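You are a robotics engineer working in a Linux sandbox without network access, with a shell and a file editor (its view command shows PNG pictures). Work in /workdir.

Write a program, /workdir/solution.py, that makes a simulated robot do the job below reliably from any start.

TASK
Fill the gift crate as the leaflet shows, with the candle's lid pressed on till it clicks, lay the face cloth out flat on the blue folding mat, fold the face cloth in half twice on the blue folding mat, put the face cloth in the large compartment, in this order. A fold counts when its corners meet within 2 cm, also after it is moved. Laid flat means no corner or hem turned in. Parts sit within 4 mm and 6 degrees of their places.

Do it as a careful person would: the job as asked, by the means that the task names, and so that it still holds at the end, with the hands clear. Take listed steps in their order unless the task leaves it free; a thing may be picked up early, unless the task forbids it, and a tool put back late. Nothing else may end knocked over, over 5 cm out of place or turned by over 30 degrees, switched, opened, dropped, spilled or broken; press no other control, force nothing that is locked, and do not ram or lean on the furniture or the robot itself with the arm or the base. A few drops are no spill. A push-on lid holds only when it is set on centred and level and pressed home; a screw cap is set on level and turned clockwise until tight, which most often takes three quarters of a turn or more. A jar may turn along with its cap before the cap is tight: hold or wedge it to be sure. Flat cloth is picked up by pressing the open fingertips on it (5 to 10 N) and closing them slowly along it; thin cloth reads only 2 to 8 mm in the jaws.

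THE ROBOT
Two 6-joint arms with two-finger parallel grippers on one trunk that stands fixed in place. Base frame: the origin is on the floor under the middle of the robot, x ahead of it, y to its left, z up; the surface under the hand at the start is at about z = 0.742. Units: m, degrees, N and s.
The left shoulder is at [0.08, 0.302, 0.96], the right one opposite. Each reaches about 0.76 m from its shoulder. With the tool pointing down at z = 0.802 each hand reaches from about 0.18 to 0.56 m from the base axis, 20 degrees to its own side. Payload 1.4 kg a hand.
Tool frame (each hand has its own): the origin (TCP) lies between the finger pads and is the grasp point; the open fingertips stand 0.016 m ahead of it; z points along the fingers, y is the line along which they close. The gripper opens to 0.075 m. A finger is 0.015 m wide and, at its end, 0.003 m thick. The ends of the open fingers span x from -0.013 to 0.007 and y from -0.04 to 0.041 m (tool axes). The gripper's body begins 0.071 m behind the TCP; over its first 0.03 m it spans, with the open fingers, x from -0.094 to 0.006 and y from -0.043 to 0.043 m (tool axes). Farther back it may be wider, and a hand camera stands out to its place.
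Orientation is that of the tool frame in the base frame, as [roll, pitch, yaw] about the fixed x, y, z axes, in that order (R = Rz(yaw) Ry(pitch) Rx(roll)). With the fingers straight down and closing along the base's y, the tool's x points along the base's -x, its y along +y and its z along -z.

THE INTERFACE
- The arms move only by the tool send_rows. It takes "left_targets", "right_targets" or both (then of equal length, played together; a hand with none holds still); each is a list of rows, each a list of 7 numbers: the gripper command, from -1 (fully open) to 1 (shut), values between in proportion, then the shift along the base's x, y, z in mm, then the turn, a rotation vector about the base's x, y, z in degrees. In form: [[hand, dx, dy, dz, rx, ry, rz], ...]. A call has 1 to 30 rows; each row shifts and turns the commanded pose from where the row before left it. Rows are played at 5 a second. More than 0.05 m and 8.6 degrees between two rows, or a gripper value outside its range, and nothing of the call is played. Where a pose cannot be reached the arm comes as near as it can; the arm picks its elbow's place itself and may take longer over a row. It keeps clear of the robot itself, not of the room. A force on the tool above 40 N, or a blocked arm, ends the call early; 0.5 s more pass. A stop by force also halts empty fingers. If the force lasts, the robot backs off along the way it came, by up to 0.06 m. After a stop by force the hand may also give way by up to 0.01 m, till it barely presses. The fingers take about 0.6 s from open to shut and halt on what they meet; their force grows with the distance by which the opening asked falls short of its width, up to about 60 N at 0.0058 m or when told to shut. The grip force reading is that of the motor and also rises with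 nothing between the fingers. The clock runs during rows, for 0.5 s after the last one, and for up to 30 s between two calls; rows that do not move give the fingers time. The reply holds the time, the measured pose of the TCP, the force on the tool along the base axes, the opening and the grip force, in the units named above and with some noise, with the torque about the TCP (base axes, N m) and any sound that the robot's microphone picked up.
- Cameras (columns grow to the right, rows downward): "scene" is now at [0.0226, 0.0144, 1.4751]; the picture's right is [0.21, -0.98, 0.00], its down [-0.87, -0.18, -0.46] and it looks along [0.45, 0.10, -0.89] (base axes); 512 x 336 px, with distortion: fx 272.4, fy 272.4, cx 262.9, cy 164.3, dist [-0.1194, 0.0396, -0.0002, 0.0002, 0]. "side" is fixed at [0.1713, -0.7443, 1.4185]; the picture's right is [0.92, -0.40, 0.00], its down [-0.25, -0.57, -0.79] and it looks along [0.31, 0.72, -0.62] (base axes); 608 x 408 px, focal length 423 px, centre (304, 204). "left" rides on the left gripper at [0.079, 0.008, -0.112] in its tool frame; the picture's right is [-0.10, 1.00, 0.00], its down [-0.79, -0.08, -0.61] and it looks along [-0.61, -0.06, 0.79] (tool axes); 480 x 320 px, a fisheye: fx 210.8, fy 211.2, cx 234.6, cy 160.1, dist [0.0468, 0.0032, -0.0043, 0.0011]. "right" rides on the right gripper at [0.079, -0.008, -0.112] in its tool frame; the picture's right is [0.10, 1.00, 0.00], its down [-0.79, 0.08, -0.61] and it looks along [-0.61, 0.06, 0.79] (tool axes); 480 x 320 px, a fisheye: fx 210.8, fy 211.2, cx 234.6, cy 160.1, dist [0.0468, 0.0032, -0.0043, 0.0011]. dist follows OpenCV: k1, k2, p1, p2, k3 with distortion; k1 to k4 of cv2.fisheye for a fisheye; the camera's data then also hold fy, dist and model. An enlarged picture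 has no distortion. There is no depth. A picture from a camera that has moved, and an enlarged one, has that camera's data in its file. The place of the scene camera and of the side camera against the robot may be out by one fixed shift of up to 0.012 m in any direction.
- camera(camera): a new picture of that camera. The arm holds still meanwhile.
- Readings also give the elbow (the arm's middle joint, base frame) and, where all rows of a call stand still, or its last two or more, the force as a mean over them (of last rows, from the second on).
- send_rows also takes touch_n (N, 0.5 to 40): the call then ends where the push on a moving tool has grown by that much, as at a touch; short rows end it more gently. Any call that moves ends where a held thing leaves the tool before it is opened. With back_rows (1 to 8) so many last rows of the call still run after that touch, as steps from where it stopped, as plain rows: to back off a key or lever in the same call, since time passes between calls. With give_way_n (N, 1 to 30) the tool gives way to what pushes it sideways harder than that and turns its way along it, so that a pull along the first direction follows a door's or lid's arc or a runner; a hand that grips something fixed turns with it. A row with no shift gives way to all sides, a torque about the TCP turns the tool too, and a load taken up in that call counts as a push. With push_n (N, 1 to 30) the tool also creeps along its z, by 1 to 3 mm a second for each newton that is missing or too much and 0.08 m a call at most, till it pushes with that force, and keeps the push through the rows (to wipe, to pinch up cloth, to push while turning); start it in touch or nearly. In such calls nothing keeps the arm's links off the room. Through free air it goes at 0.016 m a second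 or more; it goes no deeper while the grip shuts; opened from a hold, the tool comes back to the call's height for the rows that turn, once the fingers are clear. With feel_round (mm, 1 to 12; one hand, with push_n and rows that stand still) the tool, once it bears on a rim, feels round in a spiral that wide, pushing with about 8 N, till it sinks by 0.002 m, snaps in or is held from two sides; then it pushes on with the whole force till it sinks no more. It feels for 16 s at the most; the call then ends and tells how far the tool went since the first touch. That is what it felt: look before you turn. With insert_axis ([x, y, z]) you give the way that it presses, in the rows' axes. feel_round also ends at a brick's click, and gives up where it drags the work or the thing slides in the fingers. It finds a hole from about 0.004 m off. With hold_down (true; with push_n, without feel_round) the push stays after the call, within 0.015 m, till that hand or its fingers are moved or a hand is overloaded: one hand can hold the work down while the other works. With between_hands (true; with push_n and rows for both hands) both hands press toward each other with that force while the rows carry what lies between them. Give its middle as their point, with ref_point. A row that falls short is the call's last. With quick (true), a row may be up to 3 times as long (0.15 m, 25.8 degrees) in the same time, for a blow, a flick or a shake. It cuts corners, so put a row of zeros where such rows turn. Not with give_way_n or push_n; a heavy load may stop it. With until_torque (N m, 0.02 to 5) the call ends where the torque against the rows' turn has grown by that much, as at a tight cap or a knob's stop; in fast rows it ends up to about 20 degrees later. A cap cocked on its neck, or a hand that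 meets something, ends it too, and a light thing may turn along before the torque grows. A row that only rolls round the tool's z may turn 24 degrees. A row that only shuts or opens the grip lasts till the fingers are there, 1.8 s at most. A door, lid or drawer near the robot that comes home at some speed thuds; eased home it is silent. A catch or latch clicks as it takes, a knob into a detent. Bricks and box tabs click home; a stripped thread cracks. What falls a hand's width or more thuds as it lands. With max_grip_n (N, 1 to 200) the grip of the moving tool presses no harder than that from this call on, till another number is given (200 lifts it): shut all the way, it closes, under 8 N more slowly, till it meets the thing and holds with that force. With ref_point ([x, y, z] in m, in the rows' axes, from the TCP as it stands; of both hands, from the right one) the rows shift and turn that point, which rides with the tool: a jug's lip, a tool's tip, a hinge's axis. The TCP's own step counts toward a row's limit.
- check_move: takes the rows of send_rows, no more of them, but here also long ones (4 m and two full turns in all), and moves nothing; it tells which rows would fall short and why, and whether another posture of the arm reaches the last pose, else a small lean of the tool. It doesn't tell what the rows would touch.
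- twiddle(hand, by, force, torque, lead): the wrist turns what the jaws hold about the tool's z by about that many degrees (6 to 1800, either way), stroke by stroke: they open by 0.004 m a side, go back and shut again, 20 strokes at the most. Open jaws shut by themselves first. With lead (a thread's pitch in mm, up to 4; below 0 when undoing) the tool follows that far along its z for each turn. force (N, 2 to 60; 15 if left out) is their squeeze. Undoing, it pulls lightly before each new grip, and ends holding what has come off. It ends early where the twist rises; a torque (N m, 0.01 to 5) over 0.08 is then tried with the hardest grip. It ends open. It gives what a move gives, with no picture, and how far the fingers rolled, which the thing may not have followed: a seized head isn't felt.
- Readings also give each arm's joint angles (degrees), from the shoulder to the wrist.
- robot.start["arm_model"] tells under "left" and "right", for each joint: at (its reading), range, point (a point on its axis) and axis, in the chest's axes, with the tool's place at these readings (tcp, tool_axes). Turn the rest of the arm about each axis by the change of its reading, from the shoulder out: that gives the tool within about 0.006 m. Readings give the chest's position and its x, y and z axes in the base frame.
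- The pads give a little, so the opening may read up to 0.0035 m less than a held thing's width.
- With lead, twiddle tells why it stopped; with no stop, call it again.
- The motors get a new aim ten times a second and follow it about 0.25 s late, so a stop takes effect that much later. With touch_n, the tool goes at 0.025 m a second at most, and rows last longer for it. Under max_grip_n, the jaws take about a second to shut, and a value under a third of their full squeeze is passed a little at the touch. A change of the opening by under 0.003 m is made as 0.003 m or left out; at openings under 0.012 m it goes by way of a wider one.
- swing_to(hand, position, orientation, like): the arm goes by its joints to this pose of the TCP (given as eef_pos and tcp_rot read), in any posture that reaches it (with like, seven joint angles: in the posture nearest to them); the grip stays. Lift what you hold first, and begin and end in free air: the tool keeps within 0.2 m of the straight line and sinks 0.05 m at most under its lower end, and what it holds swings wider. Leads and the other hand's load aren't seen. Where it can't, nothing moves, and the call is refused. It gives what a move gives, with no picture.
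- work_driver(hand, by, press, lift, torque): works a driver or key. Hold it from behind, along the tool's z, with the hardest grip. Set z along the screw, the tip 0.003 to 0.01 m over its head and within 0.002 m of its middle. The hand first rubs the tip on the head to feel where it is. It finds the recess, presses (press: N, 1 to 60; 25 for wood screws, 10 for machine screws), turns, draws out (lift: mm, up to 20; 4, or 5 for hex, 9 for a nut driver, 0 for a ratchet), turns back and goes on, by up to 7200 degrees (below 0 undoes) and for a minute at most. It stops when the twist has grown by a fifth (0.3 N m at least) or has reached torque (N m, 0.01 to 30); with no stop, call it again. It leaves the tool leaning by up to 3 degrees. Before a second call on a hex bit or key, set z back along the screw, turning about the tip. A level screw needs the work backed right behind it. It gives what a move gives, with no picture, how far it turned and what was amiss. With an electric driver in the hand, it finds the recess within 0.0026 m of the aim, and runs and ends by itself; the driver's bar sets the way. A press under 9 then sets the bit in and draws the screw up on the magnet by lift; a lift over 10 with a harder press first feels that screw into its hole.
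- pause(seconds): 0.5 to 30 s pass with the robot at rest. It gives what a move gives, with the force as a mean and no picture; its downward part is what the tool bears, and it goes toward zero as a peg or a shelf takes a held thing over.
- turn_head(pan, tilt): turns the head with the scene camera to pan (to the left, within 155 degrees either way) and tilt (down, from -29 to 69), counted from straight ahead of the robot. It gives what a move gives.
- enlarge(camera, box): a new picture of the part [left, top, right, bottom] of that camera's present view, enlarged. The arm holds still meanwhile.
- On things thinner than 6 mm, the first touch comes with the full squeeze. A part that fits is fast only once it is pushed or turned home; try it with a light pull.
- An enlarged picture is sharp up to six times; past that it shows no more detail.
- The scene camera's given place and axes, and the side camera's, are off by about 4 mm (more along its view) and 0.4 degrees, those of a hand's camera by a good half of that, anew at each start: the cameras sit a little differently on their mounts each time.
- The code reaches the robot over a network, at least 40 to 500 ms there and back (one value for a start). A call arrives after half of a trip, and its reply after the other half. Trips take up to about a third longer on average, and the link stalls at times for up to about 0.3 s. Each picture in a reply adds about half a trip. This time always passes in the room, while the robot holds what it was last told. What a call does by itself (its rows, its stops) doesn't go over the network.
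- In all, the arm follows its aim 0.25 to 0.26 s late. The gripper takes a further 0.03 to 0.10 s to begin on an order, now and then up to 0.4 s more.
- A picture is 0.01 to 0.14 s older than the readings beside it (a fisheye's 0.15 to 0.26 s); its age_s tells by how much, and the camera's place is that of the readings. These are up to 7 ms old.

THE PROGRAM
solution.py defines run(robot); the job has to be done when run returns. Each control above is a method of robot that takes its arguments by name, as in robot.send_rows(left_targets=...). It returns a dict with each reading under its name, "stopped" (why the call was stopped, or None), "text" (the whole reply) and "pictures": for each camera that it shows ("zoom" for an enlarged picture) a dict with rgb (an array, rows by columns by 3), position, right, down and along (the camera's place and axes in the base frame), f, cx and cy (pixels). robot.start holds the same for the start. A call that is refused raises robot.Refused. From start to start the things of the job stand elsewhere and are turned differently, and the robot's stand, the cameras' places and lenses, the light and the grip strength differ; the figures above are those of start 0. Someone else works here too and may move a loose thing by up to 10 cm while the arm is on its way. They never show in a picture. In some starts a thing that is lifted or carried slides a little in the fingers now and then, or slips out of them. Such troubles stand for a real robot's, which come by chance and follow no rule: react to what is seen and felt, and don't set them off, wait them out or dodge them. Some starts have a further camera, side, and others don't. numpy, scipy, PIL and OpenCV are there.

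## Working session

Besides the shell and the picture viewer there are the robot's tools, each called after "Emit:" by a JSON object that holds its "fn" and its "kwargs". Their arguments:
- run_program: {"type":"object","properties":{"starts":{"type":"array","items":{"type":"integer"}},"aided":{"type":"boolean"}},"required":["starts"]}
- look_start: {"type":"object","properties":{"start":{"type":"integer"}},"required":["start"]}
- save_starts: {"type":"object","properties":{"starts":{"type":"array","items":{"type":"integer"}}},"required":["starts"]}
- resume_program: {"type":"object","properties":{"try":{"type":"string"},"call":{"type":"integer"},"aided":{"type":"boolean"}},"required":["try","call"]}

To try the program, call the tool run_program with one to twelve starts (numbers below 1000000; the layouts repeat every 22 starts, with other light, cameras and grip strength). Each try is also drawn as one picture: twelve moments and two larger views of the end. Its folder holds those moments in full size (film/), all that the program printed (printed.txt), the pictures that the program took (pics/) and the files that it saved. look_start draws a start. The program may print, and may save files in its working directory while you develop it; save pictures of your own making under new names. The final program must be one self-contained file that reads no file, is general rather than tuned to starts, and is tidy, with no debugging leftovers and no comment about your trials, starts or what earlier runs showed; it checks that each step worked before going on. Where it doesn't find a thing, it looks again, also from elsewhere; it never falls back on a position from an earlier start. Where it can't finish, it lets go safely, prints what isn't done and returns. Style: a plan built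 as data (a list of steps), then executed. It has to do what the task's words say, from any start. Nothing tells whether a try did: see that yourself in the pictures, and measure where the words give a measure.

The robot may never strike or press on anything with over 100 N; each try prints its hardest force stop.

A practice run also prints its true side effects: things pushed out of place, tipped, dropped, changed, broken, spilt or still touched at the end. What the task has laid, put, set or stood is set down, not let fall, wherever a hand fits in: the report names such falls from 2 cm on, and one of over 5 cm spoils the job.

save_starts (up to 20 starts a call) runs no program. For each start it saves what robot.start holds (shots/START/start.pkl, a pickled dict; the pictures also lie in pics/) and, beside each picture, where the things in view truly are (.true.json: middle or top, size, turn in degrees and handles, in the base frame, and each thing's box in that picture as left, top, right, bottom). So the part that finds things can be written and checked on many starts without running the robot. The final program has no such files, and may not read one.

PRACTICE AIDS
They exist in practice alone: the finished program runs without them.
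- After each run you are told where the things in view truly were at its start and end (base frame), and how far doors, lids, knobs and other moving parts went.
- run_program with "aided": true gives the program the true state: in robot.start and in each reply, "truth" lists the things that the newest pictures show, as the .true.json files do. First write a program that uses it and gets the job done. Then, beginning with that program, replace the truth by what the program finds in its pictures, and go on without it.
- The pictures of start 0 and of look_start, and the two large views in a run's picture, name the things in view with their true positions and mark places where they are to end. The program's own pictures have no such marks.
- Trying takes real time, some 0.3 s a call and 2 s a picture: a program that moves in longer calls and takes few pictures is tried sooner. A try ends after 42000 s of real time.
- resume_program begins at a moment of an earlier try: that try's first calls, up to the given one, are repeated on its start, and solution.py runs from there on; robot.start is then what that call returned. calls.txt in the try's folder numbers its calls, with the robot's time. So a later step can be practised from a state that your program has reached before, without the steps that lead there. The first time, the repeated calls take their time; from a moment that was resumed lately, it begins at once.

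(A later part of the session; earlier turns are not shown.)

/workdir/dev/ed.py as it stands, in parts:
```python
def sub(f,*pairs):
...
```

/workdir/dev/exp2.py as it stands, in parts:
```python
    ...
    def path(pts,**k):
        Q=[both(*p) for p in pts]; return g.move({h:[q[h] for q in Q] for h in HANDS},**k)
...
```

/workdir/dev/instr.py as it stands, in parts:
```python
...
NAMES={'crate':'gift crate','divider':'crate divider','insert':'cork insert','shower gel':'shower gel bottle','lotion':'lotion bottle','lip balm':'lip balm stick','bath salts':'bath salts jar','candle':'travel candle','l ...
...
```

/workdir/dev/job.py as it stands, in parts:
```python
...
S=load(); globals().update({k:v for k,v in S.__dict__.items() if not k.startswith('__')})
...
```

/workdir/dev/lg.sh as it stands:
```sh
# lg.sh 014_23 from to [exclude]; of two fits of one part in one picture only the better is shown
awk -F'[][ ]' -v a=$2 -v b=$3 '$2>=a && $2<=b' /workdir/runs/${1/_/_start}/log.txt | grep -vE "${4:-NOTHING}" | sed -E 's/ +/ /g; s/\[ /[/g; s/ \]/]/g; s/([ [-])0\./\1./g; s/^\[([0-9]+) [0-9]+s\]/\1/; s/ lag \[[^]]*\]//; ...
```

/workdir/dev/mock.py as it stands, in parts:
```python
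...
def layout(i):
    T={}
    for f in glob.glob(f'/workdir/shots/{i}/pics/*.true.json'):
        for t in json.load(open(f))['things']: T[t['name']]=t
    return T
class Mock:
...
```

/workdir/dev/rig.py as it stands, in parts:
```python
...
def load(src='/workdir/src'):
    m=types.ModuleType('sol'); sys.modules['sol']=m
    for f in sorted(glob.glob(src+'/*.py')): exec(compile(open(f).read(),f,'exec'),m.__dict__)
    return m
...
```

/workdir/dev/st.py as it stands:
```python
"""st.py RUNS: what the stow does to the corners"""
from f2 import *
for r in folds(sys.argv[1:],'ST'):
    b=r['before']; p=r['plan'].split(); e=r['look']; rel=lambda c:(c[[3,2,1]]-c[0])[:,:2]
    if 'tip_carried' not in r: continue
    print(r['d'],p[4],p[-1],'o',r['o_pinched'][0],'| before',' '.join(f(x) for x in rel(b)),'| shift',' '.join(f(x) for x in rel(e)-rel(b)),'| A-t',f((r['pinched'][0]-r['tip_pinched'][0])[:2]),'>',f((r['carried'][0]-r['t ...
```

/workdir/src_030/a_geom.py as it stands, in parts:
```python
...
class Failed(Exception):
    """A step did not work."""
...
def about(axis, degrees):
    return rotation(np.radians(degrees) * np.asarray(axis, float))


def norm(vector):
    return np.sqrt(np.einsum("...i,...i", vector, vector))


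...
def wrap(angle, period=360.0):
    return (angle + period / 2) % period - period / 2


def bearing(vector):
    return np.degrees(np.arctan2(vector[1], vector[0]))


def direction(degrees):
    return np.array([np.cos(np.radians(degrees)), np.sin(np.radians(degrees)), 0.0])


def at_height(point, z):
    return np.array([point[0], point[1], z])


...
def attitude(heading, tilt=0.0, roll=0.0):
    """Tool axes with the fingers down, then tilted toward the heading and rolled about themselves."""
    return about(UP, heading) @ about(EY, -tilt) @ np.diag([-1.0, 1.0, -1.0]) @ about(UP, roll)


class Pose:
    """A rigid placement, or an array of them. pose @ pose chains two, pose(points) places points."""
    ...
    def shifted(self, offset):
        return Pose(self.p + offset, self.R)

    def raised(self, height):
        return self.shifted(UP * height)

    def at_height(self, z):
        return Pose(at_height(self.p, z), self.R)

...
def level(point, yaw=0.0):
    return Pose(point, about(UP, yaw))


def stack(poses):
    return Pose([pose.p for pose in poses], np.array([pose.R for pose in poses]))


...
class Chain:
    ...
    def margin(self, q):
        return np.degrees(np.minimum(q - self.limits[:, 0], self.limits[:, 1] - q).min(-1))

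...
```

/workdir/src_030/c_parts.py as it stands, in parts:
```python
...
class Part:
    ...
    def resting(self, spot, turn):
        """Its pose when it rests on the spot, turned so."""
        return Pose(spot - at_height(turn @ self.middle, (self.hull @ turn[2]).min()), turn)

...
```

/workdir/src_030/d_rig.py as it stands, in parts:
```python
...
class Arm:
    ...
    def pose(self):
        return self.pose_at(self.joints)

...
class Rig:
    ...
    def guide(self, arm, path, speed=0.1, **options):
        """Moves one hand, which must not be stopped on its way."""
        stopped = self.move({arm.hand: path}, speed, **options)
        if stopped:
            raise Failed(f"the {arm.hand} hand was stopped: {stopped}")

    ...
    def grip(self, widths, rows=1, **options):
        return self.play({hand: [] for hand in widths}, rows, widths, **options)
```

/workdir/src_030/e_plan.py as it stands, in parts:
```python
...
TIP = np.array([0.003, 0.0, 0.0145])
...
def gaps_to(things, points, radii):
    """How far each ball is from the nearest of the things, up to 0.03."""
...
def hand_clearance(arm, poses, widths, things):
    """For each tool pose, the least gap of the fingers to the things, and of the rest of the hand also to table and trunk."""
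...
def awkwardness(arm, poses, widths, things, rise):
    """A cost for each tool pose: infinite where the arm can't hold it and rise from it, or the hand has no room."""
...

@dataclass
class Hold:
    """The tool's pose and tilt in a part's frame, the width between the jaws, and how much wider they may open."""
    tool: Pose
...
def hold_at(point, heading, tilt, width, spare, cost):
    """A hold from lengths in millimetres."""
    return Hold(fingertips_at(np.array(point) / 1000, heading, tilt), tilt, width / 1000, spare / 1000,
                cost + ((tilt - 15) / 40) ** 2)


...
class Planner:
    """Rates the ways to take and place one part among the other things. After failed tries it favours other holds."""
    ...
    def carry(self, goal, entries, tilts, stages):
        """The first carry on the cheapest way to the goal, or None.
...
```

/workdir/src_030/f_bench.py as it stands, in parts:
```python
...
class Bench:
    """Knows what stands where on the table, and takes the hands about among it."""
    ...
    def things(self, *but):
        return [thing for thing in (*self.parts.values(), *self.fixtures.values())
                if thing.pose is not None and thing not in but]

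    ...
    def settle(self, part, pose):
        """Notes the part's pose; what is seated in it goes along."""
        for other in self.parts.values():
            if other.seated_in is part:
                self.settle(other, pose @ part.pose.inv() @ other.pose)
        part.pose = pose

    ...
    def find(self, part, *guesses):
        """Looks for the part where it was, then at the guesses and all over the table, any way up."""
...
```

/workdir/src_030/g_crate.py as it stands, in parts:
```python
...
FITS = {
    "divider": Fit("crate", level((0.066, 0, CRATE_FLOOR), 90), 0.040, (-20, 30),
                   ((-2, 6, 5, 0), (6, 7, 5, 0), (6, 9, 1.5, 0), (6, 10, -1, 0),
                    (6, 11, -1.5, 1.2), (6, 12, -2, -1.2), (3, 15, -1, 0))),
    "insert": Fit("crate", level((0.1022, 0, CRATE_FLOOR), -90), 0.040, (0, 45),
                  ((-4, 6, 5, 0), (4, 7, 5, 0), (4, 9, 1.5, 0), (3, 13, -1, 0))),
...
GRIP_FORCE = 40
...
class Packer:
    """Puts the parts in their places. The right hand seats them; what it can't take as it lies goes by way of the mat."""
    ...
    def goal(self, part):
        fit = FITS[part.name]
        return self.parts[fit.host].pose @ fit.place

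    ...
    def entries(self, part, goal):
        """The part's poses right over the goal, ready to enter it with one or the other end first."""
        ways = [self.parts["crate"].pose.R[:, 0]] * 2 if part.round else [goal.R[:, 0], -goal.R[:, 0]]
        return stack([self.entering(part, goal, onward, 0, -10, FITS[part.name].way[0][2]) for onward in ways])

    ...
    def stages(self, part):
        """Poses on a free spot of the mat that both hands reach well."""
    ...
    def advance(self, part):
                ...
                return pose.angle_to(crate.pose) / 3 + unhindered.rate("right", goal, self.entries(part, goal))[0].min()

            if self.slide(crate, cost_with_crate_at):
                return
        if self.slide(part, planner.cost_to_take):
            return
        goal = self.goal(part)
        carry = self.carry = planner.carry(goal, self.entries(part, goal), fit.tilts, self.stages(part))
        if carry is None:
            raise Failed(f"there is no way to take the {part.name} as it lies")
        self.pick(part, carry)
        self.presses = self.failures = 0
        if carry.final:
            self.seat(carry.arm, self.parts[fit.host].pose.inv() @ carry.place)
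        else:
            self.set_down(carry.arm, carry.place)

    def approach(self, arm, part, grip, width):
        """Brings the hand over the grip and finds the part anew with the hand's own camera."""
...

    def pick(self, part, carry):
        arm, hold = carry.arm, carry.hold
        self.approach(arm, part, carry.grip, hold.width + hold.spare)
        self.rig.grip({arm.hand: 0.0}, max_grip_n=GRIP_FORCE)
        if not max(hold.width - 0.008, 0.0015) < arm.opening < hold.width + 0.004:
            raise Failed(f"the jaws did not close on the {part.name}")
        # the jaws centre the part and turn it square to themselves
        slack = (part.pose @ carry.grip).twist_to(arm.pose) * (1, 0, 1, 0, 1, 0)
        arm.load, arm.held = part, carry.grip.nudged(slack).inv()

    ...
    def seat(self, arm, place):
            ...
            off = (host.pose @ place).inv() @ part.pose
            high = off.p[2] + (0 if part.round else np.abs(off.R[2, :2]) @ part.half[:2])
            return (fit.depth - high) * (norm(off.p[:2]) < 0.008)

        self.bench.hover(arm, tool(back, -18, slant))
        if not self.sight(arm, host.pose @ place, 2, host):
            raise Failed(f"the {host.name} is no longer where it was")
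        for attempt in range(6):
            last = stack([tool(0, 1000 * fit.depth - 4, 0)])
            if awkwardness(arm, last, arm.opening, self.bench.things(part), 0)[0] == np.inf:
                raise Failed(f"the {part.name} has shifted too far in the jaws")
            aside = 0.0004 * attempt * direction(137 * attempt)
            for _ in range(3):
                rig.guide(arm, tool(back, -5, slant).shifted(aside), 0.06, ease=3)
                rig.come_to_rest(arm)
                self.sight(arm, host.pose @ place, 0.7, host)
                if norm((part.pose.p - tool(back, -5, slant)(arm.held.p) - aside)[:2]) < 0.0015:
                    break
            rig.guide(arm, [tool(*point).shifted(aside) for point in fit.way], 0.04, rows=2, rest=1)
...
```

```bash
cd /workdir && grep -n "def restore" -A16 dev/*.py | head -30; head -3 dev/job.py; for r in 022_276 022_277; do grep -B7 "shifted too far" runs/${r/_/_start}/log.txt | sed -E 's/ +/ /g' | cut -c1-130; done
cat > /tmp/t1.py <<'E'
import sys; sys.path.insert(0,'/workdir/dev')
from job import *
b,_,truth,n=pickle.load(open('/workdir/runs/030_start365/state_248.pkl','rb'))
arm=b.arms['right']; k=S.Packer(b); lid=b.parts['lid']; goal=k.goal(lid)
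for hd in (-61,-51,-40,-20):
  for dx,dy in ((0,0),(1.6,-1),(2.3,-1.2)):
    h=S.hold_at((0,0,4),hd,30,39.2,16,0); T=S.Pose(goal.p-np.array([dx,dy,-4])/1000)@h.tool
    print(hd,dx,dy,[(t.name,np.round(1000*np.ravel(S.hand_clearance(arm,S.stack([T]),.0378,[t])),1).tolist()) for t in b.things(lid) if t.name in('candle','bath salts','crate')])
E
cd /tmp && python3 /tmp/t1.py
```

```text
dev/rig.py:60:def restore(rec):
dev/rig.py-61-    """finds the checkpoint whose readings match robot.start"""
dev/rig.py-62-    best=None
dev/rig.py-63-    for f in glob.glob('/workdir/runs/*/state_*.pkl'):
dev/rig.py-64-        d=os.path.dirname(f); n=int(f.split('_')[-1][:-4])
dev/rig.py-65-        try: t=[float(l.split()[1]) for l in open(d+'/calls.txt') if l.split()[0]==str(n)][0]
dev/rig.py-66-        except Exception: continue
dev/rig.py-67-        if d.split('start')[-1]!=os.getcwd().split('start')[-1]: continue
dev/rig.py-68-        e=abs(t-rec.start['clock'])
dev/rig.py-69-        if best is None or e<best[0]: best=(e,f)
dev/rig.py-70-    g,extra,truth,n=pickle.load(open(best[1],'rb')); g.robot=rec; rec.n=n; rec.truth={**truth,**rec.truth}; rec.log('restored',best)
dev/rig.py-71-    return g,extra
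from instr import *
S=load(); globals().update({k:v for k,v in S.__dict__.items() if not k.startswith('__')})
START=int(os.getcwd().split('start')[-1]) if 'start' in os.getcwd() else 0
[93 119s] track crate q 0.70 moved [ 0. -0.4 0.2] 0.3° err [7.4 1. 0.1] yaw -0.3 lean 0.3/0
[93 119s] rel [-9.3 0.4 32.7] lean 24.3 yaw -0.3
[94 120s] guide r z 0.8230 off [ 0.2 -0. -0.1] [-0. 0. -0.3] F [ 0. -0. -3.] o 0.0304
[95 120s] track insert q 0.75 moved [-0.1 0.5 0.3] 0.9° err [0.5 1.3 0.3] yaw -1.3 lean 23.0/22
[95 120s] track insert q 0.88 moved [ -7.8 -0. -16. ] 7.5° err [ -7.2 0.8 -15.9] yaw -0.6 lean 31.0/22
[95 120s] track crate q 0.78 moved [-7.4 0.3 -0.4] 0.7° err [-0.9 1.2 -0.3] yaw -1.0 lean 0.2/0
[95 120s] rel [-8.2 2.8 35.3] lean 30.9 yaw 0.4
[95 120s] PRINT insert: the insert has shifted too far in the jaws
[171 232s] rel [-2.1 1. 39.3] lean 1.0 yaw -0.1
[172 234s] guide r z 0.8263 off [-3.9 0.1 1. ] [ 0.1 -0.2 -0.1] F [-1. 1. -2.] o 0.0307
[173 234s] track insert q 0.95 moved [ 0.3 0. -0.1] 0.3° err [ 5. -0.2 -0.8] yaw -0.5 lean 1.5/1
[173 234s] track insert q 0.95 moved [ 0.3 0. -0.1] 0.3° err [ 5. -0.2 -0.8] yaw -0.5 lean 1.5/1
[173 234s] track crate q 0.67 moved [-0. 0.1 1.2] 0.0° err [16.4 1.6 -0.7] yaw -0.6 lean 0.3/0
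[173 234s] track crate q 0.67 moved [-0. 0.1 1.2] 0.0° err [16.4 1.6 -0.7] yaw -0.6 lean 0.3/0
[173 234s] rel [-5.7 3. 49.7] lean 1.5 yaw 0.1
[173 234s] PRINT insert: the insert has shifted too far in the jaws
-61 0 0 [('crate', [17.8, 30.0]), ('bath salts', [5.9, 12.1]), ('candle', [1.3, 30.0])]
-61 1.6 -1 [('crate', [18.6, 30.0]), ('bath salts', [4.4, 12.1]), ('candle', [0.4, 30.0])]
-61 2.3 -1.2 [('crate', [19.0, 30.0]), ('bath salts', [4.0, 12.1]), ('candle', [-0.1, 30.0])]
-51 0 0 [('crate', [18.8, 30.0]), ('bath salts', [2.7, 12.1]), ('candle', [1.3, 30.0])]
-51 1.6 -1 [('crate', [19.7, 30.0]), ('bath salts', [1.7, 12.1]), ('candle', [0.7, 30.0])]
-51 2.3 -1.2 [('crate', [20.1, 30.0]), ('bath salts', [1.4, 12.1]), ('candle', [0.3, 30.0])]
-40 0 0 [('crate', [20.0, 30.0]), ('bath salts', [0.9, 12.1]), ('candle', [1.3, 30.0])]
-40 1.6 -1 [('crate', [20.6, 30.0]), ('bath salts', [0.5, 12.1]), ('candle', [1.1, 30.0])]
-40 2.3 -1.2 [('crate', [20.7, 30.0]), ('bath salts', [0.4, 12.1]), ('candle', [0.8, 30.0])]
-20 0 0 [('crate', [18.1, 30.0]), ('bath salts', [0.2, 12.1]), ('candle', [1.3, 30.0])]
-20 1.6 -1 [('crate', [18.6, 30.0]), ('bath salts', [-0.6, 12.1]), ('candle', [0.9, 30.0])]
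-20 2.3 -1.2 [('crate', [18.7, 30.0]), ('bath salts', [-0.7, 12.1]), ('candle', [1.0, 30.0])]
```

```bash
cd /workdir
cat > /tmp/e1.py <<'E'
import sys; sys.path.insert(0,'/workdir/dev')
from ed import sub
sub('src/g_crate.py',
'''            last = stack([tool(0, 1000 * fit.depth - 4, 0)])
            if awkwardness(arm, last, arm.opening, self.bench.things(part), 0)[0] == np.inf:
''','''            last = stack([tool(0, 1000 * fit.depth - 3, 0)])
            if arm.margin(last)[0] < 0.3 or np.min(hand_clearance(arm, last, arm.opening, self.bench.things(part))) < -0.0035:
''',
'''        if carry is None:
            raise Failed(f"there is no way to take the {part.name} as it lies")
''','''        if carry is None:
            self.drag(part)
            return
''',
'''    def pick(self, part, carry):
''','''    def drag(self, part):
        """Shuts the jaws on a fallen part, even askew, and drags it toward the free spot of the mat."""
        plan = part.round and plan_drag(part, self.bench.arms, self.bench.things(part), self.stages(part)[0].p)
        if not plan:
            raise Failed(f"there is no way to take the {part.name} as it lies")
        arm, width, tool, shift = plan
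        self.approach(arm, part, part.pose.inv() @ tool, width)
        self.rig.grip({arm.hand: 0.0}, max_grip_n=GRIP_FORCE)
        self.rig.guide(arm, [arm.aim.raised(0.003), arm.aim.shifted(shift + 0.003 * UP)], 0.07, ease=2)
        self.rig.grip({arm.hand: width})
        self.rig.guide(arm, arm.aim.raised(0.05))
        self.bench.settle(part, part.pose.shifted(shift))
        self.bench.find(part)

    def pick(self, part, carry):
''')
sub('src/e_plan.py','''@dataclass
class Station:
''','''def plan_drag(part, arms, things, spot):
    """The arm, the width of its jaws, the tool's pose and the shift that take the part by its middle nearer to the spot, or None."""
    middle, hull = part.pose(part.middle), part.pose(part.hull)
    room = min(0.006, gaps_to(things, hull, 0).min() - 0.001)
    shifts = [length * direction(angle) for length in (0.04, 0.08, 0.12) for angle in range(0, 360, 30)]
    shifts = [shift for shift in shifts if norm(middle + shift - spot) < norm(middle - spot)
              and gaps_to(things, hull + np.linspace(0 * shift, shift, 9)[:, None], 0).min() > room]
    best, least = None, np.inf
    for arm, width in product(arms.values(), np.linspace(2 * part.half[0] + 0.012, FULL_OPENING, 3)):
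        axes = np.array([attitude(bearing(middle - arm.chain.base) + turn, tilt, roll)
                         for turn in (-30, 0, 30) for tilt in range(0, 66, 5) for roll in range(-120, 121, 15)])
        tools = Pose(middle + axes @ (0.004 * UP - TIP), axes)
        tools = tools[tools(TIP)[:, 2] - np.abs(axes[:, 2, 1]) * width / 2 > MAT_Z]
        skew = np.abs(tools.R[:, :, 1] @ part.pose.R[:, 2])
        first = awkwardness(arm, tools, width, things + [part], 0.03) + 8 * skew * np.sqrt(1 - skew ** 2 + 1e-9)
        tools, first = tools[np.argsort(first)[:12]], np.sort(first)[:12]
        for shift in shifts if first[0] < np.inf else []:
            costs = first + sum(awkwardness(arm, tools.shifted(shift * s), width, things, 0.03) for s in (0.5, 1)) / 4
            if costs.min() + 30 * norm(middle + shift - spot) < least:
                best, least = (arm, width, tools[costs.argmin()], shift), costs.min() + 30 * norm(middle + shift - spot)
    return best


@dataclass
class Station:
''')
E
python3 /tmp/e1.py && cat > dev/fallen.py <<'E'
"""how often a fallen round part can be taken / dragged"""
from mock import *
S=load(); rng=np.random.default_rng(int(sys.argv[1])); res=[]
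for k in range(int(sys.argv[2])):
    i=rng.integers(22); T=layout(i); m=Mock(S,i,False); b=m.b=S.Bench(m); sh=rng.uniform(-15,15)
    for a in b.arms.values(): a.errors[9]=sh/1000; a.errors[3]=np.radians(sh/4.4)
    b.mat=S.level(T['blue folding mat']['top'])
    for n,p in b.parts.items(): t=T[NAMES[n]]; p.pose=S.level(S.at_height(t['centre'],t['foot_top_z'][0]),t['yaw']+90*(n=='crate'))
    b.fixtures['holder'].pose=b.parts['divider'].pose.at_height(.74); b.fixtures['heap'].pose=S.level(S.at_height(T['face cloth']['centre'],.74))
    b.fixtures['leaflet'].pose=S.level(b.mat([.29+.08*(i==19),0,0]))@S.Pose(R=S.about(S.EY,15))
    K=S.Packer(b); O=['divider','insert','lip balm','lotion','shower gel','candle','bath salts']; j=rng.integers(2,7)
    for n in O[:j]: b.parts[n].pose=K.goal(b.parts[n])
    p=b.parts[O[j]]; st=K.stages(p)[0].p; p0=p.pose.p
    for _ in range(50):
        at=p0+(st-p0)*rng.uniform(0,.8)+np.r_[rng.normal(0,.03,2),0]
        p.pose=p.resting(S.at_height(at,.74),S.about(S.UP,rng.uniform(0,360))@S.about(S.EX,90))
        if S.gaps_to(b.things(p),p.pose(p.hull),0).min()>0: break
    g=K.goal(p); t=time.process_time(); c=S.Planner(p,b.arms,b.things(p)).carry(g,K.entries(p,g),S.FITS[p.name].tilts,K.stages(p)); t1=time.process_time()
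    d=None if c else S.plan_drag(p,b.arms,b.things(p),K.stages(p)[0].p)
    res.append(0 if c else 1 if d else 2)
    if not c:
        a=min(b.arms.values(),key=lambda a:S.norm(at-a.chain.base))
        print(i,p.name,at[:2].round(2),'r %.2f axis %.0f gap %.0f'%(S.norm((at-a.chain.base)[:2]),S.wrap(S.bearing(p.pose.R[:,2])-S.bearing(at-a.chain.base)),1000*S.gaps_to(b.things(p),p.pose(p.hull),0).min()),d and '%s w %.0f skew %.0f roll %.0f %s'%(d[0].hand,1000*d[1],np.degrees(np.arcsin(d[2].R[:,1]@p.pose.R[:,2])),np.degrees(np.arcsin(d[2].R[2,1])),d[3][:2].round(2)),'cpu %.1f %.1f'%(t1-t,time.process_time()-t1),flush=True)
print(np.bincount(res))
E
cd dev && (timeout 400 python3 fallen.py 1 60 > /tmp/f1.txt 2>&1 & timeout 400 python3 fallen.py 2 60 > /tmp/f2.txt 2>&1; wait; cat /tmp/f1.txt /tmp/f2.txt)
```

```text
Traceback (most recent call last):
  File "/workdir/dev/fallen.py", line 19, in <module>
    d=None if c else S.plan_drag(p,b.arms,b.things(p),K.stages(p)[0].p)
                     ~~~~~~~~~~~^^^^^^^^^^^^^^^^^^^^^^^^^^^^^^^^^^^^^^^
  File "/workdir/src/e_plan.py", line 230, in plan_drag
    tools = tools[tools(TIP)[:, 2] - np.abs(axes[:, 2, 1]) * width / 2 > MAT_Z]
                  ~~~~~~~~~~~~~~~~~^~~~~~~~~~~~~~~~~~~~~~~~~~~~~~~~~~~
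ValueError: operands could not be broadcast together with shapes (714,3) (714,) 
Traceback (most recent call last):
  File "/workdir/dev/fallen.py", line 19, in <module>
    d=None if c else S.plan_drag(p,b.arms,b.things(p),K.stages(p)[0].p)
                     ~~~~~~~~~~~^^^^^^^^^^^^^^^^^^^^^^^^^^^^^^^^^^^^^^^
  File "/workdir/src/e_plan.py", line 230, in plan_drag
    tools = tools[tools(TIP)[:, 2] - np.abs(axes[:, 2, 1]) * width / 2 > MAT_Z]
                  ~~~~~~~~~~~~~~~~~^~~~~~~~~~~~~~~~~~~~~~~~~~~~~~~~~~~
ValueError: operands could not be broadcast together with shapes (714,3) (714,) 
```

```bash
cd /workdir && cat > /tmp/e1.py <<'E'
import sys; sys.path.insert(0,'/workdir/dev')
from ed import sub
sub('src/e_plan.py','''        tools = Pose(middle + axes @ (0.004 * UP - TIP), axes)
        tools = tools[tools(TIP)[:, 2] - np.abs(axes[:, 2, 1]) * width / 2 > MAT_Z]
''','''        tips = middle + 0.004 * axes[:, :, 2]
        tools = Pose(tips - axes @ TIP, axes)[tips[:, 2] - np.abs(axes[:, 2, 1]) * width / 2 > MAT_Z]
''')
E
python3 /tmp/e1.py; cd dev && (timeout 400 python3 fallen.py 1 60 > /tmp/f1.txt 2>&1 & timeout 400 python3 fallen.py 2 60 > /tmp/f2.txt 2>&1; wait; cat /tmp/f1.txt /tmp/f2.txt)
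```

```text
13 lotion [0.67 0.25] r 0.61 axis -98 gap 30 left w 75 skew -55 roll 10 [-0.02 -0.03] cpu 0.6 0.3
16 lotion [0.72 0.01] r 0.72 axis 75 gap 18 left w 40 skew 26 roll -26 [-0.12  0.  ] cpu 0.7 0.2
3 lip balm [ 0.64 -0.01] r 0.65 axis -105 gap 30 left w 30 skew -10 roll 11 [-0.12  0.  ] cpu 0.7 0.4
17 lip balm [ 0.64 -0.02] r 0.64 axis 72 gap 30 left w 30 skew 13 roll 11 [-0.12  0.  ] cpu 0.7 0.4
7 shower gel [0.59 0.25] r 0.54 axis -116 gap 4 left w 40 skew -3 roll -20 [-0.07  0.04] cpu 0.7 0.3
20 lotion [0.5  0.42] r 0.46 axis 48 gap 1 left w 75 skew 42 roll 4 [-0.   -0.04] cpu 0.7 0.3
[54  6]
7 shower gel [0.65 0.26] r 0.59 axis 102 gap 23 left w 40 skew -3 roll -19 [-0.1   0.06] cpu 0.7 0.3
13 lip balm [0.67 0.15] r 0.62 axis -53 gap 2 None cpu 0.6 0.2
9 bath salts [0.58 0.24] r 0.52 axis -96 gap 30 left w 75 skew -84 roll 0 [-0.06 -0.1 ] cpu 0.7 0.5
20 lip balm [0.62 0.28] r 0.56 axis 12 gap 19 left w 75 skew 48 roll 4 [-0.06 -0.1 ] cpu 0.7 0.2
7 candle [0.66 0.06] r 0.65 axis 131 gap 30 left w 75 skew 79 roll 0 [-0.12  0.  ] cpu 0.7 0.6
[55  4  1]
```

```bash
cd /workdir && cat > /tmp/e1.py <<'E'
import sys; sys.path.insert(0,'/workdir/dev')
from ed import sub
sub('src/e_plan.py','''        for shift in shifts if first[0] < np.inf else []:
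            costs = first + sum(awkwardness(arm, tools.shifted(shift * s), width, things, 0.03) for s in (0.5, 1)) / 4
            if costs.min() + 30 * norm(middle + shift - spot) < least:
                best, least = (arm, width, tools[costs.argmin()], shift), costs.min() + 30 * norm(middle + shift - spot)
''','''        for shift in shifts if (first < np.inf).any() else []:
            costs = first + 30 * norm(middle + shift - spot)
            costs += sum(awkwardness(arm, tools.shifted(shift * s), width, things, 0.03) for s in (0.5, 1)) / 4
            if costs.min() < least:
                best, least = (arm, width, tools[costs.argmin()], shift), costs.min()
''')
E
python3 /tmp/e1.py; cat src/h_outline.py; cd dev; python3 cq.py 030 | cut -c1-420
```

```text
# ---------------------------------------------------------------- seeing the cloth

CLOTH_SIDE = 0.276
CLOTH_THICKNESS = 0.004
ENDS = {"far": 1.0, "near": -1.0}


@dataclass
class Corner:
    """A corner of the cloth's outline, the way it points, and its flaw: under 1 where it is sharp and square."""
    point: np.ndarray
    outward: np.ndarray
    flaw: float


class Outline:
    """The outline of the cloth, or of a piece of it, in one picture: a point every millimetre, counter-clockwise from above."""

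    def __init__(self, view, z, piece=None):
        mask = largest_blob(cv2.GaussianBlur(np.float32(view.mask("cloth") if piece is None else piece), (0, 0), 1) > 0.5)
        if mask.sum() < 300:
            raise Failed("the face cloth is not to be seen")
        contour = max(cv2.findContours(np.uint8(mask), cv2.RETR_EXTERNAL, cv2.CHAIN_APPROX_NONE)[0], key=len)[:, 0]
        points = view.on_plane(ndimage.gaussian_filter1d(np.float64(contour), 1, 0, mode="wrap"), z)
        way = np.cumsum(norm(points - np.roll(points, 1, 0)))
        self.points = np.stack([np.interp(np.arange(0, way[-1], 0.001), way, x, period=way[-1]) for x in points.T], 1)
        self.openness = cv2.contourArea(np.float32(self.points[:, :2])) / CLOTH_SIDE ** 2
        self.middle = self.points.mean(0)
        self.normals = np.cross(unit(self.ahead(3) - self.ahead(-3)), UP)
        beside = view.project(self.points + 0.005 * self.normals)
        self.free = view.lookup(~view.fingers, beside)
        self.corners = self.find_corners()
        self.view = view

    def top(self):
        """The outline of the top layer: the largest piece of the cloth that no edge crosses."""
        view = self.view
        cloth, shade = view.mask("cloth"), np.log(view.rgb.mean(2) + 0.01)
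        millimetre = 0.001 * view.focal[0] / norm(self.middle - view.pose.p)
        across, down = (cv2.GaussianBlur(shade, (0, 0), x * millimetre, sigmaY=y * millimetre) for x, y in ((1, 4), (4, 1)))
        slope, size = millimetre * np.hypot(np.gradient(across, axis=1), np.gradient(down, axis=0)), int(5 * millimetre) | 1
        piece = grow(largest_blob(shrink(cloth & (slope < max(0.016, 3 * np.median(slope[cloth]))), size)), 2 * size - 1)
        return Outline(view, MAT_Z + CLOTH_THICKNESS / max(0.25, self.openness), piece)

    def ahead(self, millimetres):
        return np.roll(self.points, -millimetres, 0)

    def turning(self, near, far):
        """The angle by which the outline turns between its stretches so far before and behind each point."""
        before, after = self.ahead(-near) - self.ahead(-far), self.ahead(far) - self.ahead(near)
        return wrap(bearing(after.T) - bearing(before.T))

    def find_corners(self):
        tight, wide = self.turning(0, 6), self.turning(5, 20)
        hidden = ndimage.uniform_filter1d(np.float64(~self.free), 41, mode="wrap")
        flaws = np.maximum(68 - tight, 0) / 15 + ((wide - 88) / 25) ** 2 + ((self.turning(20, 45) - 95) / 65) ** 2 + 5 * hidden
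        outward = unit(unit(self.ahead(-5) - self.ahead(-25)) + unit(self.ahead(5) - self.ahead(25)))
        peaks = (tight == ndimage.maximum_filter1d(tight, 25, mode="wrap")) & (wide > 35)
        return [Corner(self.points[i], outward[i], flaws[i]) for i in np.flatnonzero(peaks)]

    def quad(self):
        """The four outermost corners of a cloth that lies about square to the robot, by end and side."""
        points = {(end, hand): self.points[np.argmax(self.points @ (x, y, 0))] for end, x in ENDS.items() for hand, y in SIDE.items()}
        quad = {}
        for (end, hand), point in points.items():
            sides = [unit(point - other) for key, other in points.items() if (key[0] == end) != (key[1] == hand)]
            flaw = min((corner.flaw for corner in self.corners if norm(corner.point - point) < 0.006), default=9)
            quad[end, hand] = Corner(point, unit(sum(sides)), flaw)
        return quad

    def measures(self, depth, width, tolerance):
        """Whether the outline is a rectangle of these shares of the cloth's side."""
        far_left, far_right, near_left, near_right = (corner.point for corner in self.quad().values())
        sides = norm(np.array([far_left - near_left, far_right - near_right, far_left - far_right, near_left - near_right]))
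        return (np.abs(sides - CLOTH_SIDE * np.repeat((depth, width), 2)).max() < tolerance
                and abs(self.openness - depth * width) < 0.06)

    def fold_error(self, layers):
        """How far apart the corners of a fold are, by where the top layer's lie and how far they are from its crease."""
        whole, top = ({key: corner.point for key, corner in outline.quad().items()} for outline in (self, self.top()))
        hems = [(("near", hand), ("far", hand)) for hand in HANDS] if layers == 2 else [(("near", "left"), ("near", "right"))]
        errors = [norm((top[key] - whole[key])[:2]) - 0.001 * layers for key in top]
        for free, creased in hems:
            hem = top[free] - top[creased]
            along = 0.8 * (2 * norm(hem) + 0.005 * layers - CLOTH_SIDE)
            errors.append(np.hypot(along, (top[free] - whole[free]) @ np.cross(unit(hem), UP)))
        return max(errors)

    def outermost(self, way):
        """The tip of the outline that lies farthest that way."""
        return Corner(self.points[np.argmax(self.points @ way)], way, 0)

    def longest_way(self):
        """The direction, toward the left, in which the outline is longest, and that length."""
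        return max(((way, np.ptp(self.points @ way)) for way in map(direction, range(0, 180, 5))), key=lambda pair: pair[1])

    def nearest(self, point):
        return self.points[np.argmin(norm(self.points - point))]

    def stretch(self, point, inward, depth):
        """The numbers of the outline's points round this one that lie no deeper inward than so much."""
        offsets = self.points - self.nearest(point)
        return np.flatnonzero(self.free & (norm(offsets) < 0.075) & (offsets @ inward < depth))[::3]

    def shift_in(self, view, stretch, reach, drag=0.0):
        """How far off a stretch of the outline, dragged so far, shows in another picture; None if it isn't within reach."""
        steps = np.arange(-reach, reach + 1e-6, 0.001)
        shifts = np.array([(x, y, 0) for x in steps for y in steps])
        evidence = (2.0 * view.mask("cloth") - 1) * ~view.fingers
        votes = np.concatenate([np.sign(depth) * view.lookup(evidence, view.project(
            shifts[:, None] + (self.points + drag - depth * self.normals)[stretch])) for depth in (-0.005, -0.0015, 0.0015, 0.005)], 1)
        scores = votes.sum(1) / (np.abs(votes).sum(1) + 0.3 * votes.shape[1]) - 4 * norm(shifts)
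        return shifts[scores.argmax()] if scores.max() > 0.3 else None
352 | two.l#264 0.56 | two.l#283 0.85 | two#307 1.0 | FO1#333 D(-4,1) C(-3,6) e5.9 | FO2.l#351 D(-4,0) C(2,3) B(4,-11) =14 e10.1 | ST#369 D(17,44) C(17,45) B(14,30) =48 e20.6 !All steps are done.
354 !the lotion is no longer wh !the held thing left the to !there is no way to take th !there is no way to take th !there is no way to take th !there is no way to take th !there is no way to take th
355 | two.l#264 0.5 | two#288 1.0 | FO1#313 D(5,0) C(-1,7) e10.0 | FO2.l#332 D(5,0) C(10,6) B(9,-6) =12 e13.8 | ST#349 D(10,9) C(16,13) B(6,2) =20 e12.1 !All steps are done.
356 | two#296 0.99 | FO1#321 D(4,1) C(-5,5) e7.3 | FO2.l#339 D(2,0) C(6,4) B(8,-7) =11 e11.2 | ST#357 D(5,12) C(6,15) B(-1,2) =16 e9.7 !All steps are done.
357 | two#279 0.98 | FO1#305 D(6,2) C(-4,8) e10.1 | FO2.r#327 D(6,2) C(2,6) B(10,-3) =12 e8.3 | ST#344 D(12,9) C(14,10) B(11,-2) =17 e18.5 !All steps are done.
358 | two#347 0.99 | two#370 1.0 | FO1#395 D(-15,-3) C(-13,17) e13.1 | FO2.l#413 D(-15,-2) C(-3,7) B(13,-3) =28 e31.9 | FO2.l#428 D(-15,-3) C(-36,-273) B(-11,-277) =277 e14.3 !there is no way to take th | SP#432 0.52 !out of reach | top#452 0.52 | top#477 0.58 | two#499 0.62 | two#519 0.63
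361 !the insert is no longer wh !the bath salts is no longe | two#310 0.99 | FO1#335 D(-3,-1) C(-6,8) e8.5 | FO2.l#356 D(-4,1) C(0,5) B(2,1) =6 e13.2 | ST#372 D(3,9) C(8,7) B(8,4) =10 e13.4 !All steps are done.
363 !the held thing left the to !the held thing left the to | two#321 1.0 | FO1#347 D(5,-6) C(-1,9) e12.6 | FO2.l#365 D(1,-1) C(7,2) B(2,-8) =11 e8.2 | ST#385 D(7,6) C(10,11) B(-5,6) =15 e5.7 !All steps are done.
365 !the lid has shifted too fa !the lid has shifted too fa !the lid has shifted too fa !the lid has shifted too fa !the lid has shifted too fa !the lid has shifted too fa | two#439 1.0 !the held thing left the to
366 | two#287 1.0 | FO1#312 D(-2,2) C(-11,8) e10.8 | FO2.l#330 D(-1,0) C(0,7) B(4,-8) =15 e11.5 | ST#347 D(4,3) C(8,5) B(7,-10) =15 e22.0 !All steps are done.
371 | two#360 1.0 | FO1#388 D(3,6) C(-5,12) e10.7 | FO2.l#407 D(4,7) C(-3,1) B(-3,-2) =11 e4.0 | ST#425 D(4,13) C(-7,4) B(-7,1) =16 e12.9 !All steps are done.
372 | two.l#271 0.52 | two#293 1.0 | FO1#320 D(3,0) C(-4,10) e9.0 | FO2.l#340 D(3,1) C(5,3) B(6,-6) =9 e12.7 | ST#361 D(10,5) C(11,6) B(4,-4) =12 e12.3 !All steps are done.
```

```bash
cd /workdir/dev; python3 st.py 030 | cut -c1-200; cat clothlog.py | cut -c1-260
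```

```text
030_352 143/-13/32 139/0/10 o 7.7 | before -4,0    2,3     4,-11   | shift 21,44   15,42   10,41   | A-t -2,8    > -44,-9 
030_355 148/-13/32 134/0/25 o 7.6 | before 5,0     10,6    9,-6    | shift 5,9     6,7     -3,8    | A-t 2,6     > 2,7    
030_356 154/-13/32 134/0/25 o 7.8 | before 2,0     6,4     8,-7    | shift 3,12    0,11    -9,9    | A-t 2,8     > 4,8    
030_357 145/-13/10 132/0/10 o 8.7 | before 6,2     2,6     10,-3   | shift 6,7     12,4    1,1     | A-t -3,-5   > -8,1   
030_361 140/-13/25 133/0/17 o 9.0 | before -4,1    0,5     2,1     | shift 7,8     8,2     6,3     | A-t 4,8     > 3,10   
030_363 141/-13/40 139/0/17 o 7.2 | before 1,-1    7,2     2,-8    | shift 6,7     3,9     -7,14   | A-t -1,8    > -15,31 
030_366 141/-13/17 132/0/17 o 8.7 | before -1,0    0,7     4,-8    | shift 5,3     8,-2    3,-2    | A-t -3,-3   > -6,1   
030_371 140/-13/25 131/-8/17 o 8.5 | before 4,7     -3,1    -3,-2   | shift 0,6     -4,3    -4,3    | A-t -4,-1   > -4,1   
030_372 149/-13/32 134/0/25 o 9.0 | before 3,1     5,3     6,-6    | shift 7,4     6,3     -2,2    | A-t 1,9     > 3,11   
from job import *
def log_cloth(rec,b,peek=True):
    w=rec.wrap; log=rec.log; mm=lambda v:(np.asarray(v)*1000).round().astype(int).tolist(); of=open('outlines.pkl','wb')
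    def say(tag):
        t=rec.truth['face cloth']; log(' CLOTH',tag,mm(np.array(t['own_corners'])-rec.truth['blue folding mat']['top']),'top',round(1000*(t['top_z']-.742)),'open',t['lies_open'])
    def looked(o,f,layers=1):
        o=f.outline; say('look'); q=o.quad(); pickle.dump((rec.n,o.points,b.rig.gains['scene'],(b.rig.head_seat.p,b.rig.head_seat.R),(b.mat.p,b.mat.R)),of); of.flush()
        log('  quad',[mm(b.mat.local(q[k].point)[:2]) for k in(('near','left'),('near','right'),('far','right'),('far','left'))],'area %.2f'%o.openness,'corners',[(*mm(b.mat.local(c.point)[:2]),round(float(c.flaw),1)) for c in o.corners if c.flaw<3.5])
    w(S.Folder,'look',post=looked)
    def desc(s):
        def att(T):
            y=T.R[:,1]*np.sign(s.poses[0].R[:,1]@-s.nip.inward); return '%d/%d/%d'%(bearing(y),np.degrees(np.arcsin(y[2])),np.degrees(np.arctan2(-T.R[2,0],-T.R[2,2])))
        return '%s %.1f %s %s > %s %s'%(s.arm.hand[0],s.cost,mm(b.mat.local(s.nip.anchor)[:2]),att(s.poses[0]),mm(b.mat.local(s.poses[-1](TIP))),att(s.poses[-1])) if s.cost<np.inf else s.arm.hand[0]+' NO@%d'%(len(s.poses)-1)
    w(S.Folder,'perform',pre=lambda f,ss,**k:log('PERFORM',' | '.join(map(desc,ss))))
    w(S.Outline,'shift_in',post=lambda r,*a:log('  shift',None if r is None else mm(r[:2])))
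    def hands(tag,pic):
        def f(*a,**k):
            ss=[x for x in a if isinstance(x,(tuple,list))][-1]
            log('  '+tag,' | '.join('%s o %.1f F %s tip %s'%(s.arm.hand[0],s.arm.opening*1000,s.arm.force.round(),mm(b.mat.local(s.arm.pose(TIP)))) for s in ss))
            if pic and peek:
                for s in ss: b.rig.look(s.arm.hand,s.arm.pose(TIP),pic)
                say(tag)
        return f
    w(S.Folder,'pinch',post=hands('pinched',.06)); w(S.Folder,'carry',post=hands('carried',.08))
    w(S.Folder,'line_up',post=hands('lined',.09)); w(S.Folder,'let_go',post=hands('released',.1))
    return say
```

```bash
cd /workdir; bash dev/lg.sh 030_358 345 396 "crate q|FIND|travel" | cut -c1-170; cat > /tmp/t2.py <<'E'
import sys; sys.path.insert(0,'/workdir/dev')
from job import *
d='/workdir/runs/030_start358'
print(sorted(glob.glob(d+'/state*')))
E
cd /tmp; python3 t2.py; cat /workdir/dev/est.py | cut -c1-240
```

```text
347 CLOTH look [[-142, 146, 3], [-151, -130, 4], [121, -140, 3], [124, 125, 10]] top 10 open .99
347 quad [[-140, 145], [-149, -129], [124, -138], [128, 126]] area 1.00 corners [(128, 126, .4), (-139, 145, .1), (-149, -129, .1)
347 by_two_corners len 387
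347 PERFORM l 1.3 [-116, 118] 138/-5/-5 > [94, 115, 12] -124/14/32 | r 1.5 [-122, -105] -144/-5/2 > [94, -123, 12] 125/14/32
349 shift [-2, -1]
350 shift [-3, 2]
355 pinched l o 2.6 F [-1 2 5] tip [-123, 123, 4] | r o 2.9 F [-4 -2 8] tip [-131, -109, 4]
357 CLOTH pinched [[-120, 125, 5], [-130, -114, 12], [118, -140, 3], [122, 127, 11]] top 15 open .97
359 carried l o 2.6 F [-5 - 1] tip [93, 114, 14] | r o 2.6 F [-3  1] tip [93, -117, 15]
361 CLOTH carried [[92, 113, 14], [89, -122, 23], [-160, -118, 10], [-138, 152, 3]] top 36 open .94
363 released l o 46.2 F [-1 - -2] tip [108, 131, 67] | r o 46.2 F [1  -2] tip [109, -135, 68]
365 CLOTH released [[131, 136, 6], [109, -138, 5], [-160, -118, 10], [-138, 152, 3]] top 10 open 1.0
370 CLOTH look [[131, 136, 6], [109, -138, 5], [-160, -118, 10], [-138, 152, 3]] top 10 open 1.0
370 quad [[-137, 152], [-156, -119], [112, -136], [133, 135]] area 1.00 corners [(133, 135, .0), (-136, 152, 1.0), (-156, -119, .8
370 FOLD 1
370 CHECKPOINT 370
370 PERFORM l 2.2 [119, 123] 50/-8/40 > [-135, 146, 15] -28/20/2 | r 1.9 [100, -121] -57/-8/32 > [-149, -101, 15] 31/29/10
372 shift [1, 1]
373 shift [2, 2]
375 pinched l o 2.4 F [4 1 2] tip [128, 128, 4] | r o 2.6 F [-1 -1 1] tip [109, -122, 4]
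377 CLOTH pinched [[132, 125, 7], [111, -122, 6], [-146, -121, 10], [-122, 149, 3]] top 13 open .99
378 carried l o 1.7 F [2 -1 -1] tip [-100, 143, 46] | r o 2.4 F [1 1 -2] tip [-115, -103, 45]
380 CLOTH carried [[-102, 137, 45], [-114, -101, 45], [-146, -121, 11], [-122, 149, 3]] top 57 open .48
382 shift [11, -6]
383 shift [10, 0]
384 lined l o 1.7 F [-1 2 1] tip [-121, 140, 19] | r o 2.4 F [  1] tip [-139, -101, 16]
386 CLOTH lined [[-121, 135, 17], [-139, -101, 15], [-152, -120, 5], [-129, 148, 3]] top 29 open .47
388 released l o 46.1 F [-  -2] tip [-137, 156, 75] | r o 46.1 F [ - -1] tip [-152, -111, 79]
390 CLOTH released [[-142, 147, 7], [-165, -106, 14], [-152, -123, 7], [-127, 150, 3]] top 22 open .51
395 CLOTH look [[-142, 147, 7], [-165, -106, 14], [-152, -123, 7], [-127, 150, 3]] top 22 open .51
395 quad [[-139, 149], [-151, -122], [-27, -135], [2, 146]] area .51 corners [(2, 146, .0), (-139, 149, .2), (-27, -135, .1)]
395 fold_error 13.1
395 FOLD 2
395 CHECKPOINT 395
395 PERFORM l .4 [-108, -101] -101/-14/17 > [-73, 131, 22] -96/39/17
['/workdir/runs/030_start358/state_128.pkl', '/workdir/runs/030_start358/state_157.pkl', '/workdir/runs/030_start358/state_184.pkl', '/workdir/runs/030_start358/state_215.pkl', '/workdir/runs/030_start358/state_23.pkl', '/workdir/runs/030_start358/state_246.pkl', '/workdir/runs/030_start358/state_283.pkl', '/workdir/runs/030_start358/state_320.pkl', '/workdir/runs/030_start358/state_370.pkl', '/workdir/runs/030_start358/state_395.pkl', '/workdir/runs/030_start358/state_429.pkl', '/workdir/runs/030_start358/state_77.pkl']
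from looks import *
K=(('near','left'),('near','right'),('far','right'),('far','left'))
f=lambda v:','.join('%d'%round(x) for x in v).ljust(8)
def rows(runs):
    prev=None
    for L in cached(runs):
        if prev and prev['d']!=L['d']: prev=None
        n={'SP':1,'FO1':2}.get(L['step'],4); v=view(L); mat=Pose(*L['mat']); c=L['c']
        o=Outline(v,MAT_Z+.002*n); t=Outline(v,MAT_Z+.004*n+.003*(L['step']=='ST'),top_layer(v,o.middle))
        q,tq=[np.array([1000*mat.local(x.quad()[k].point)[:2] for k in K]) for x in(o,t)]
        if n==1: order=[np.argmax(c[:,:2]@u) for u in((-1,1),(-1,-1),(1,-1),(1,1))]; flat=q
        r=dict(d=L['d'],step=L['step'],q=q,t=tq,c=c[order][:,:2],prev=prev,flat=flat,open=o.openness); yield r; prev=r
if __name__=='__main__':
  R=list(rows(sys.argv[1:]))
  for st in('FO1','FO2','ST'):
    for r in R:
        if r['step']!=st or (st!='FO1' and r['open']>.4): continue
        A,B,C,D=r['c']; q,t,p=r['q'],r['t'],r['prev']['q']; sd=lambda x:norm(x-np.roll(x,-1,0))
        if st=='FO1': print(r['d'],'true',f(D-A),f(C-B),'vs prev',f(t[0]-p[0]),f(t[1]-p[1]),'vs all',f(t[0]-q[0]),f(t[1]-q[1]),'len',f((sd(r['flat'])-2*sd(t))[[3,1]]))
        else: print(r['d'],st,'B',f(B-A),'C',f(C-A),'D',f(D-A),'vs prev',f(t[0]-p[0]) if st=='FO2' else '','vs all',*[f(x) for x in t-q],'len',f(sd(t)))
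```

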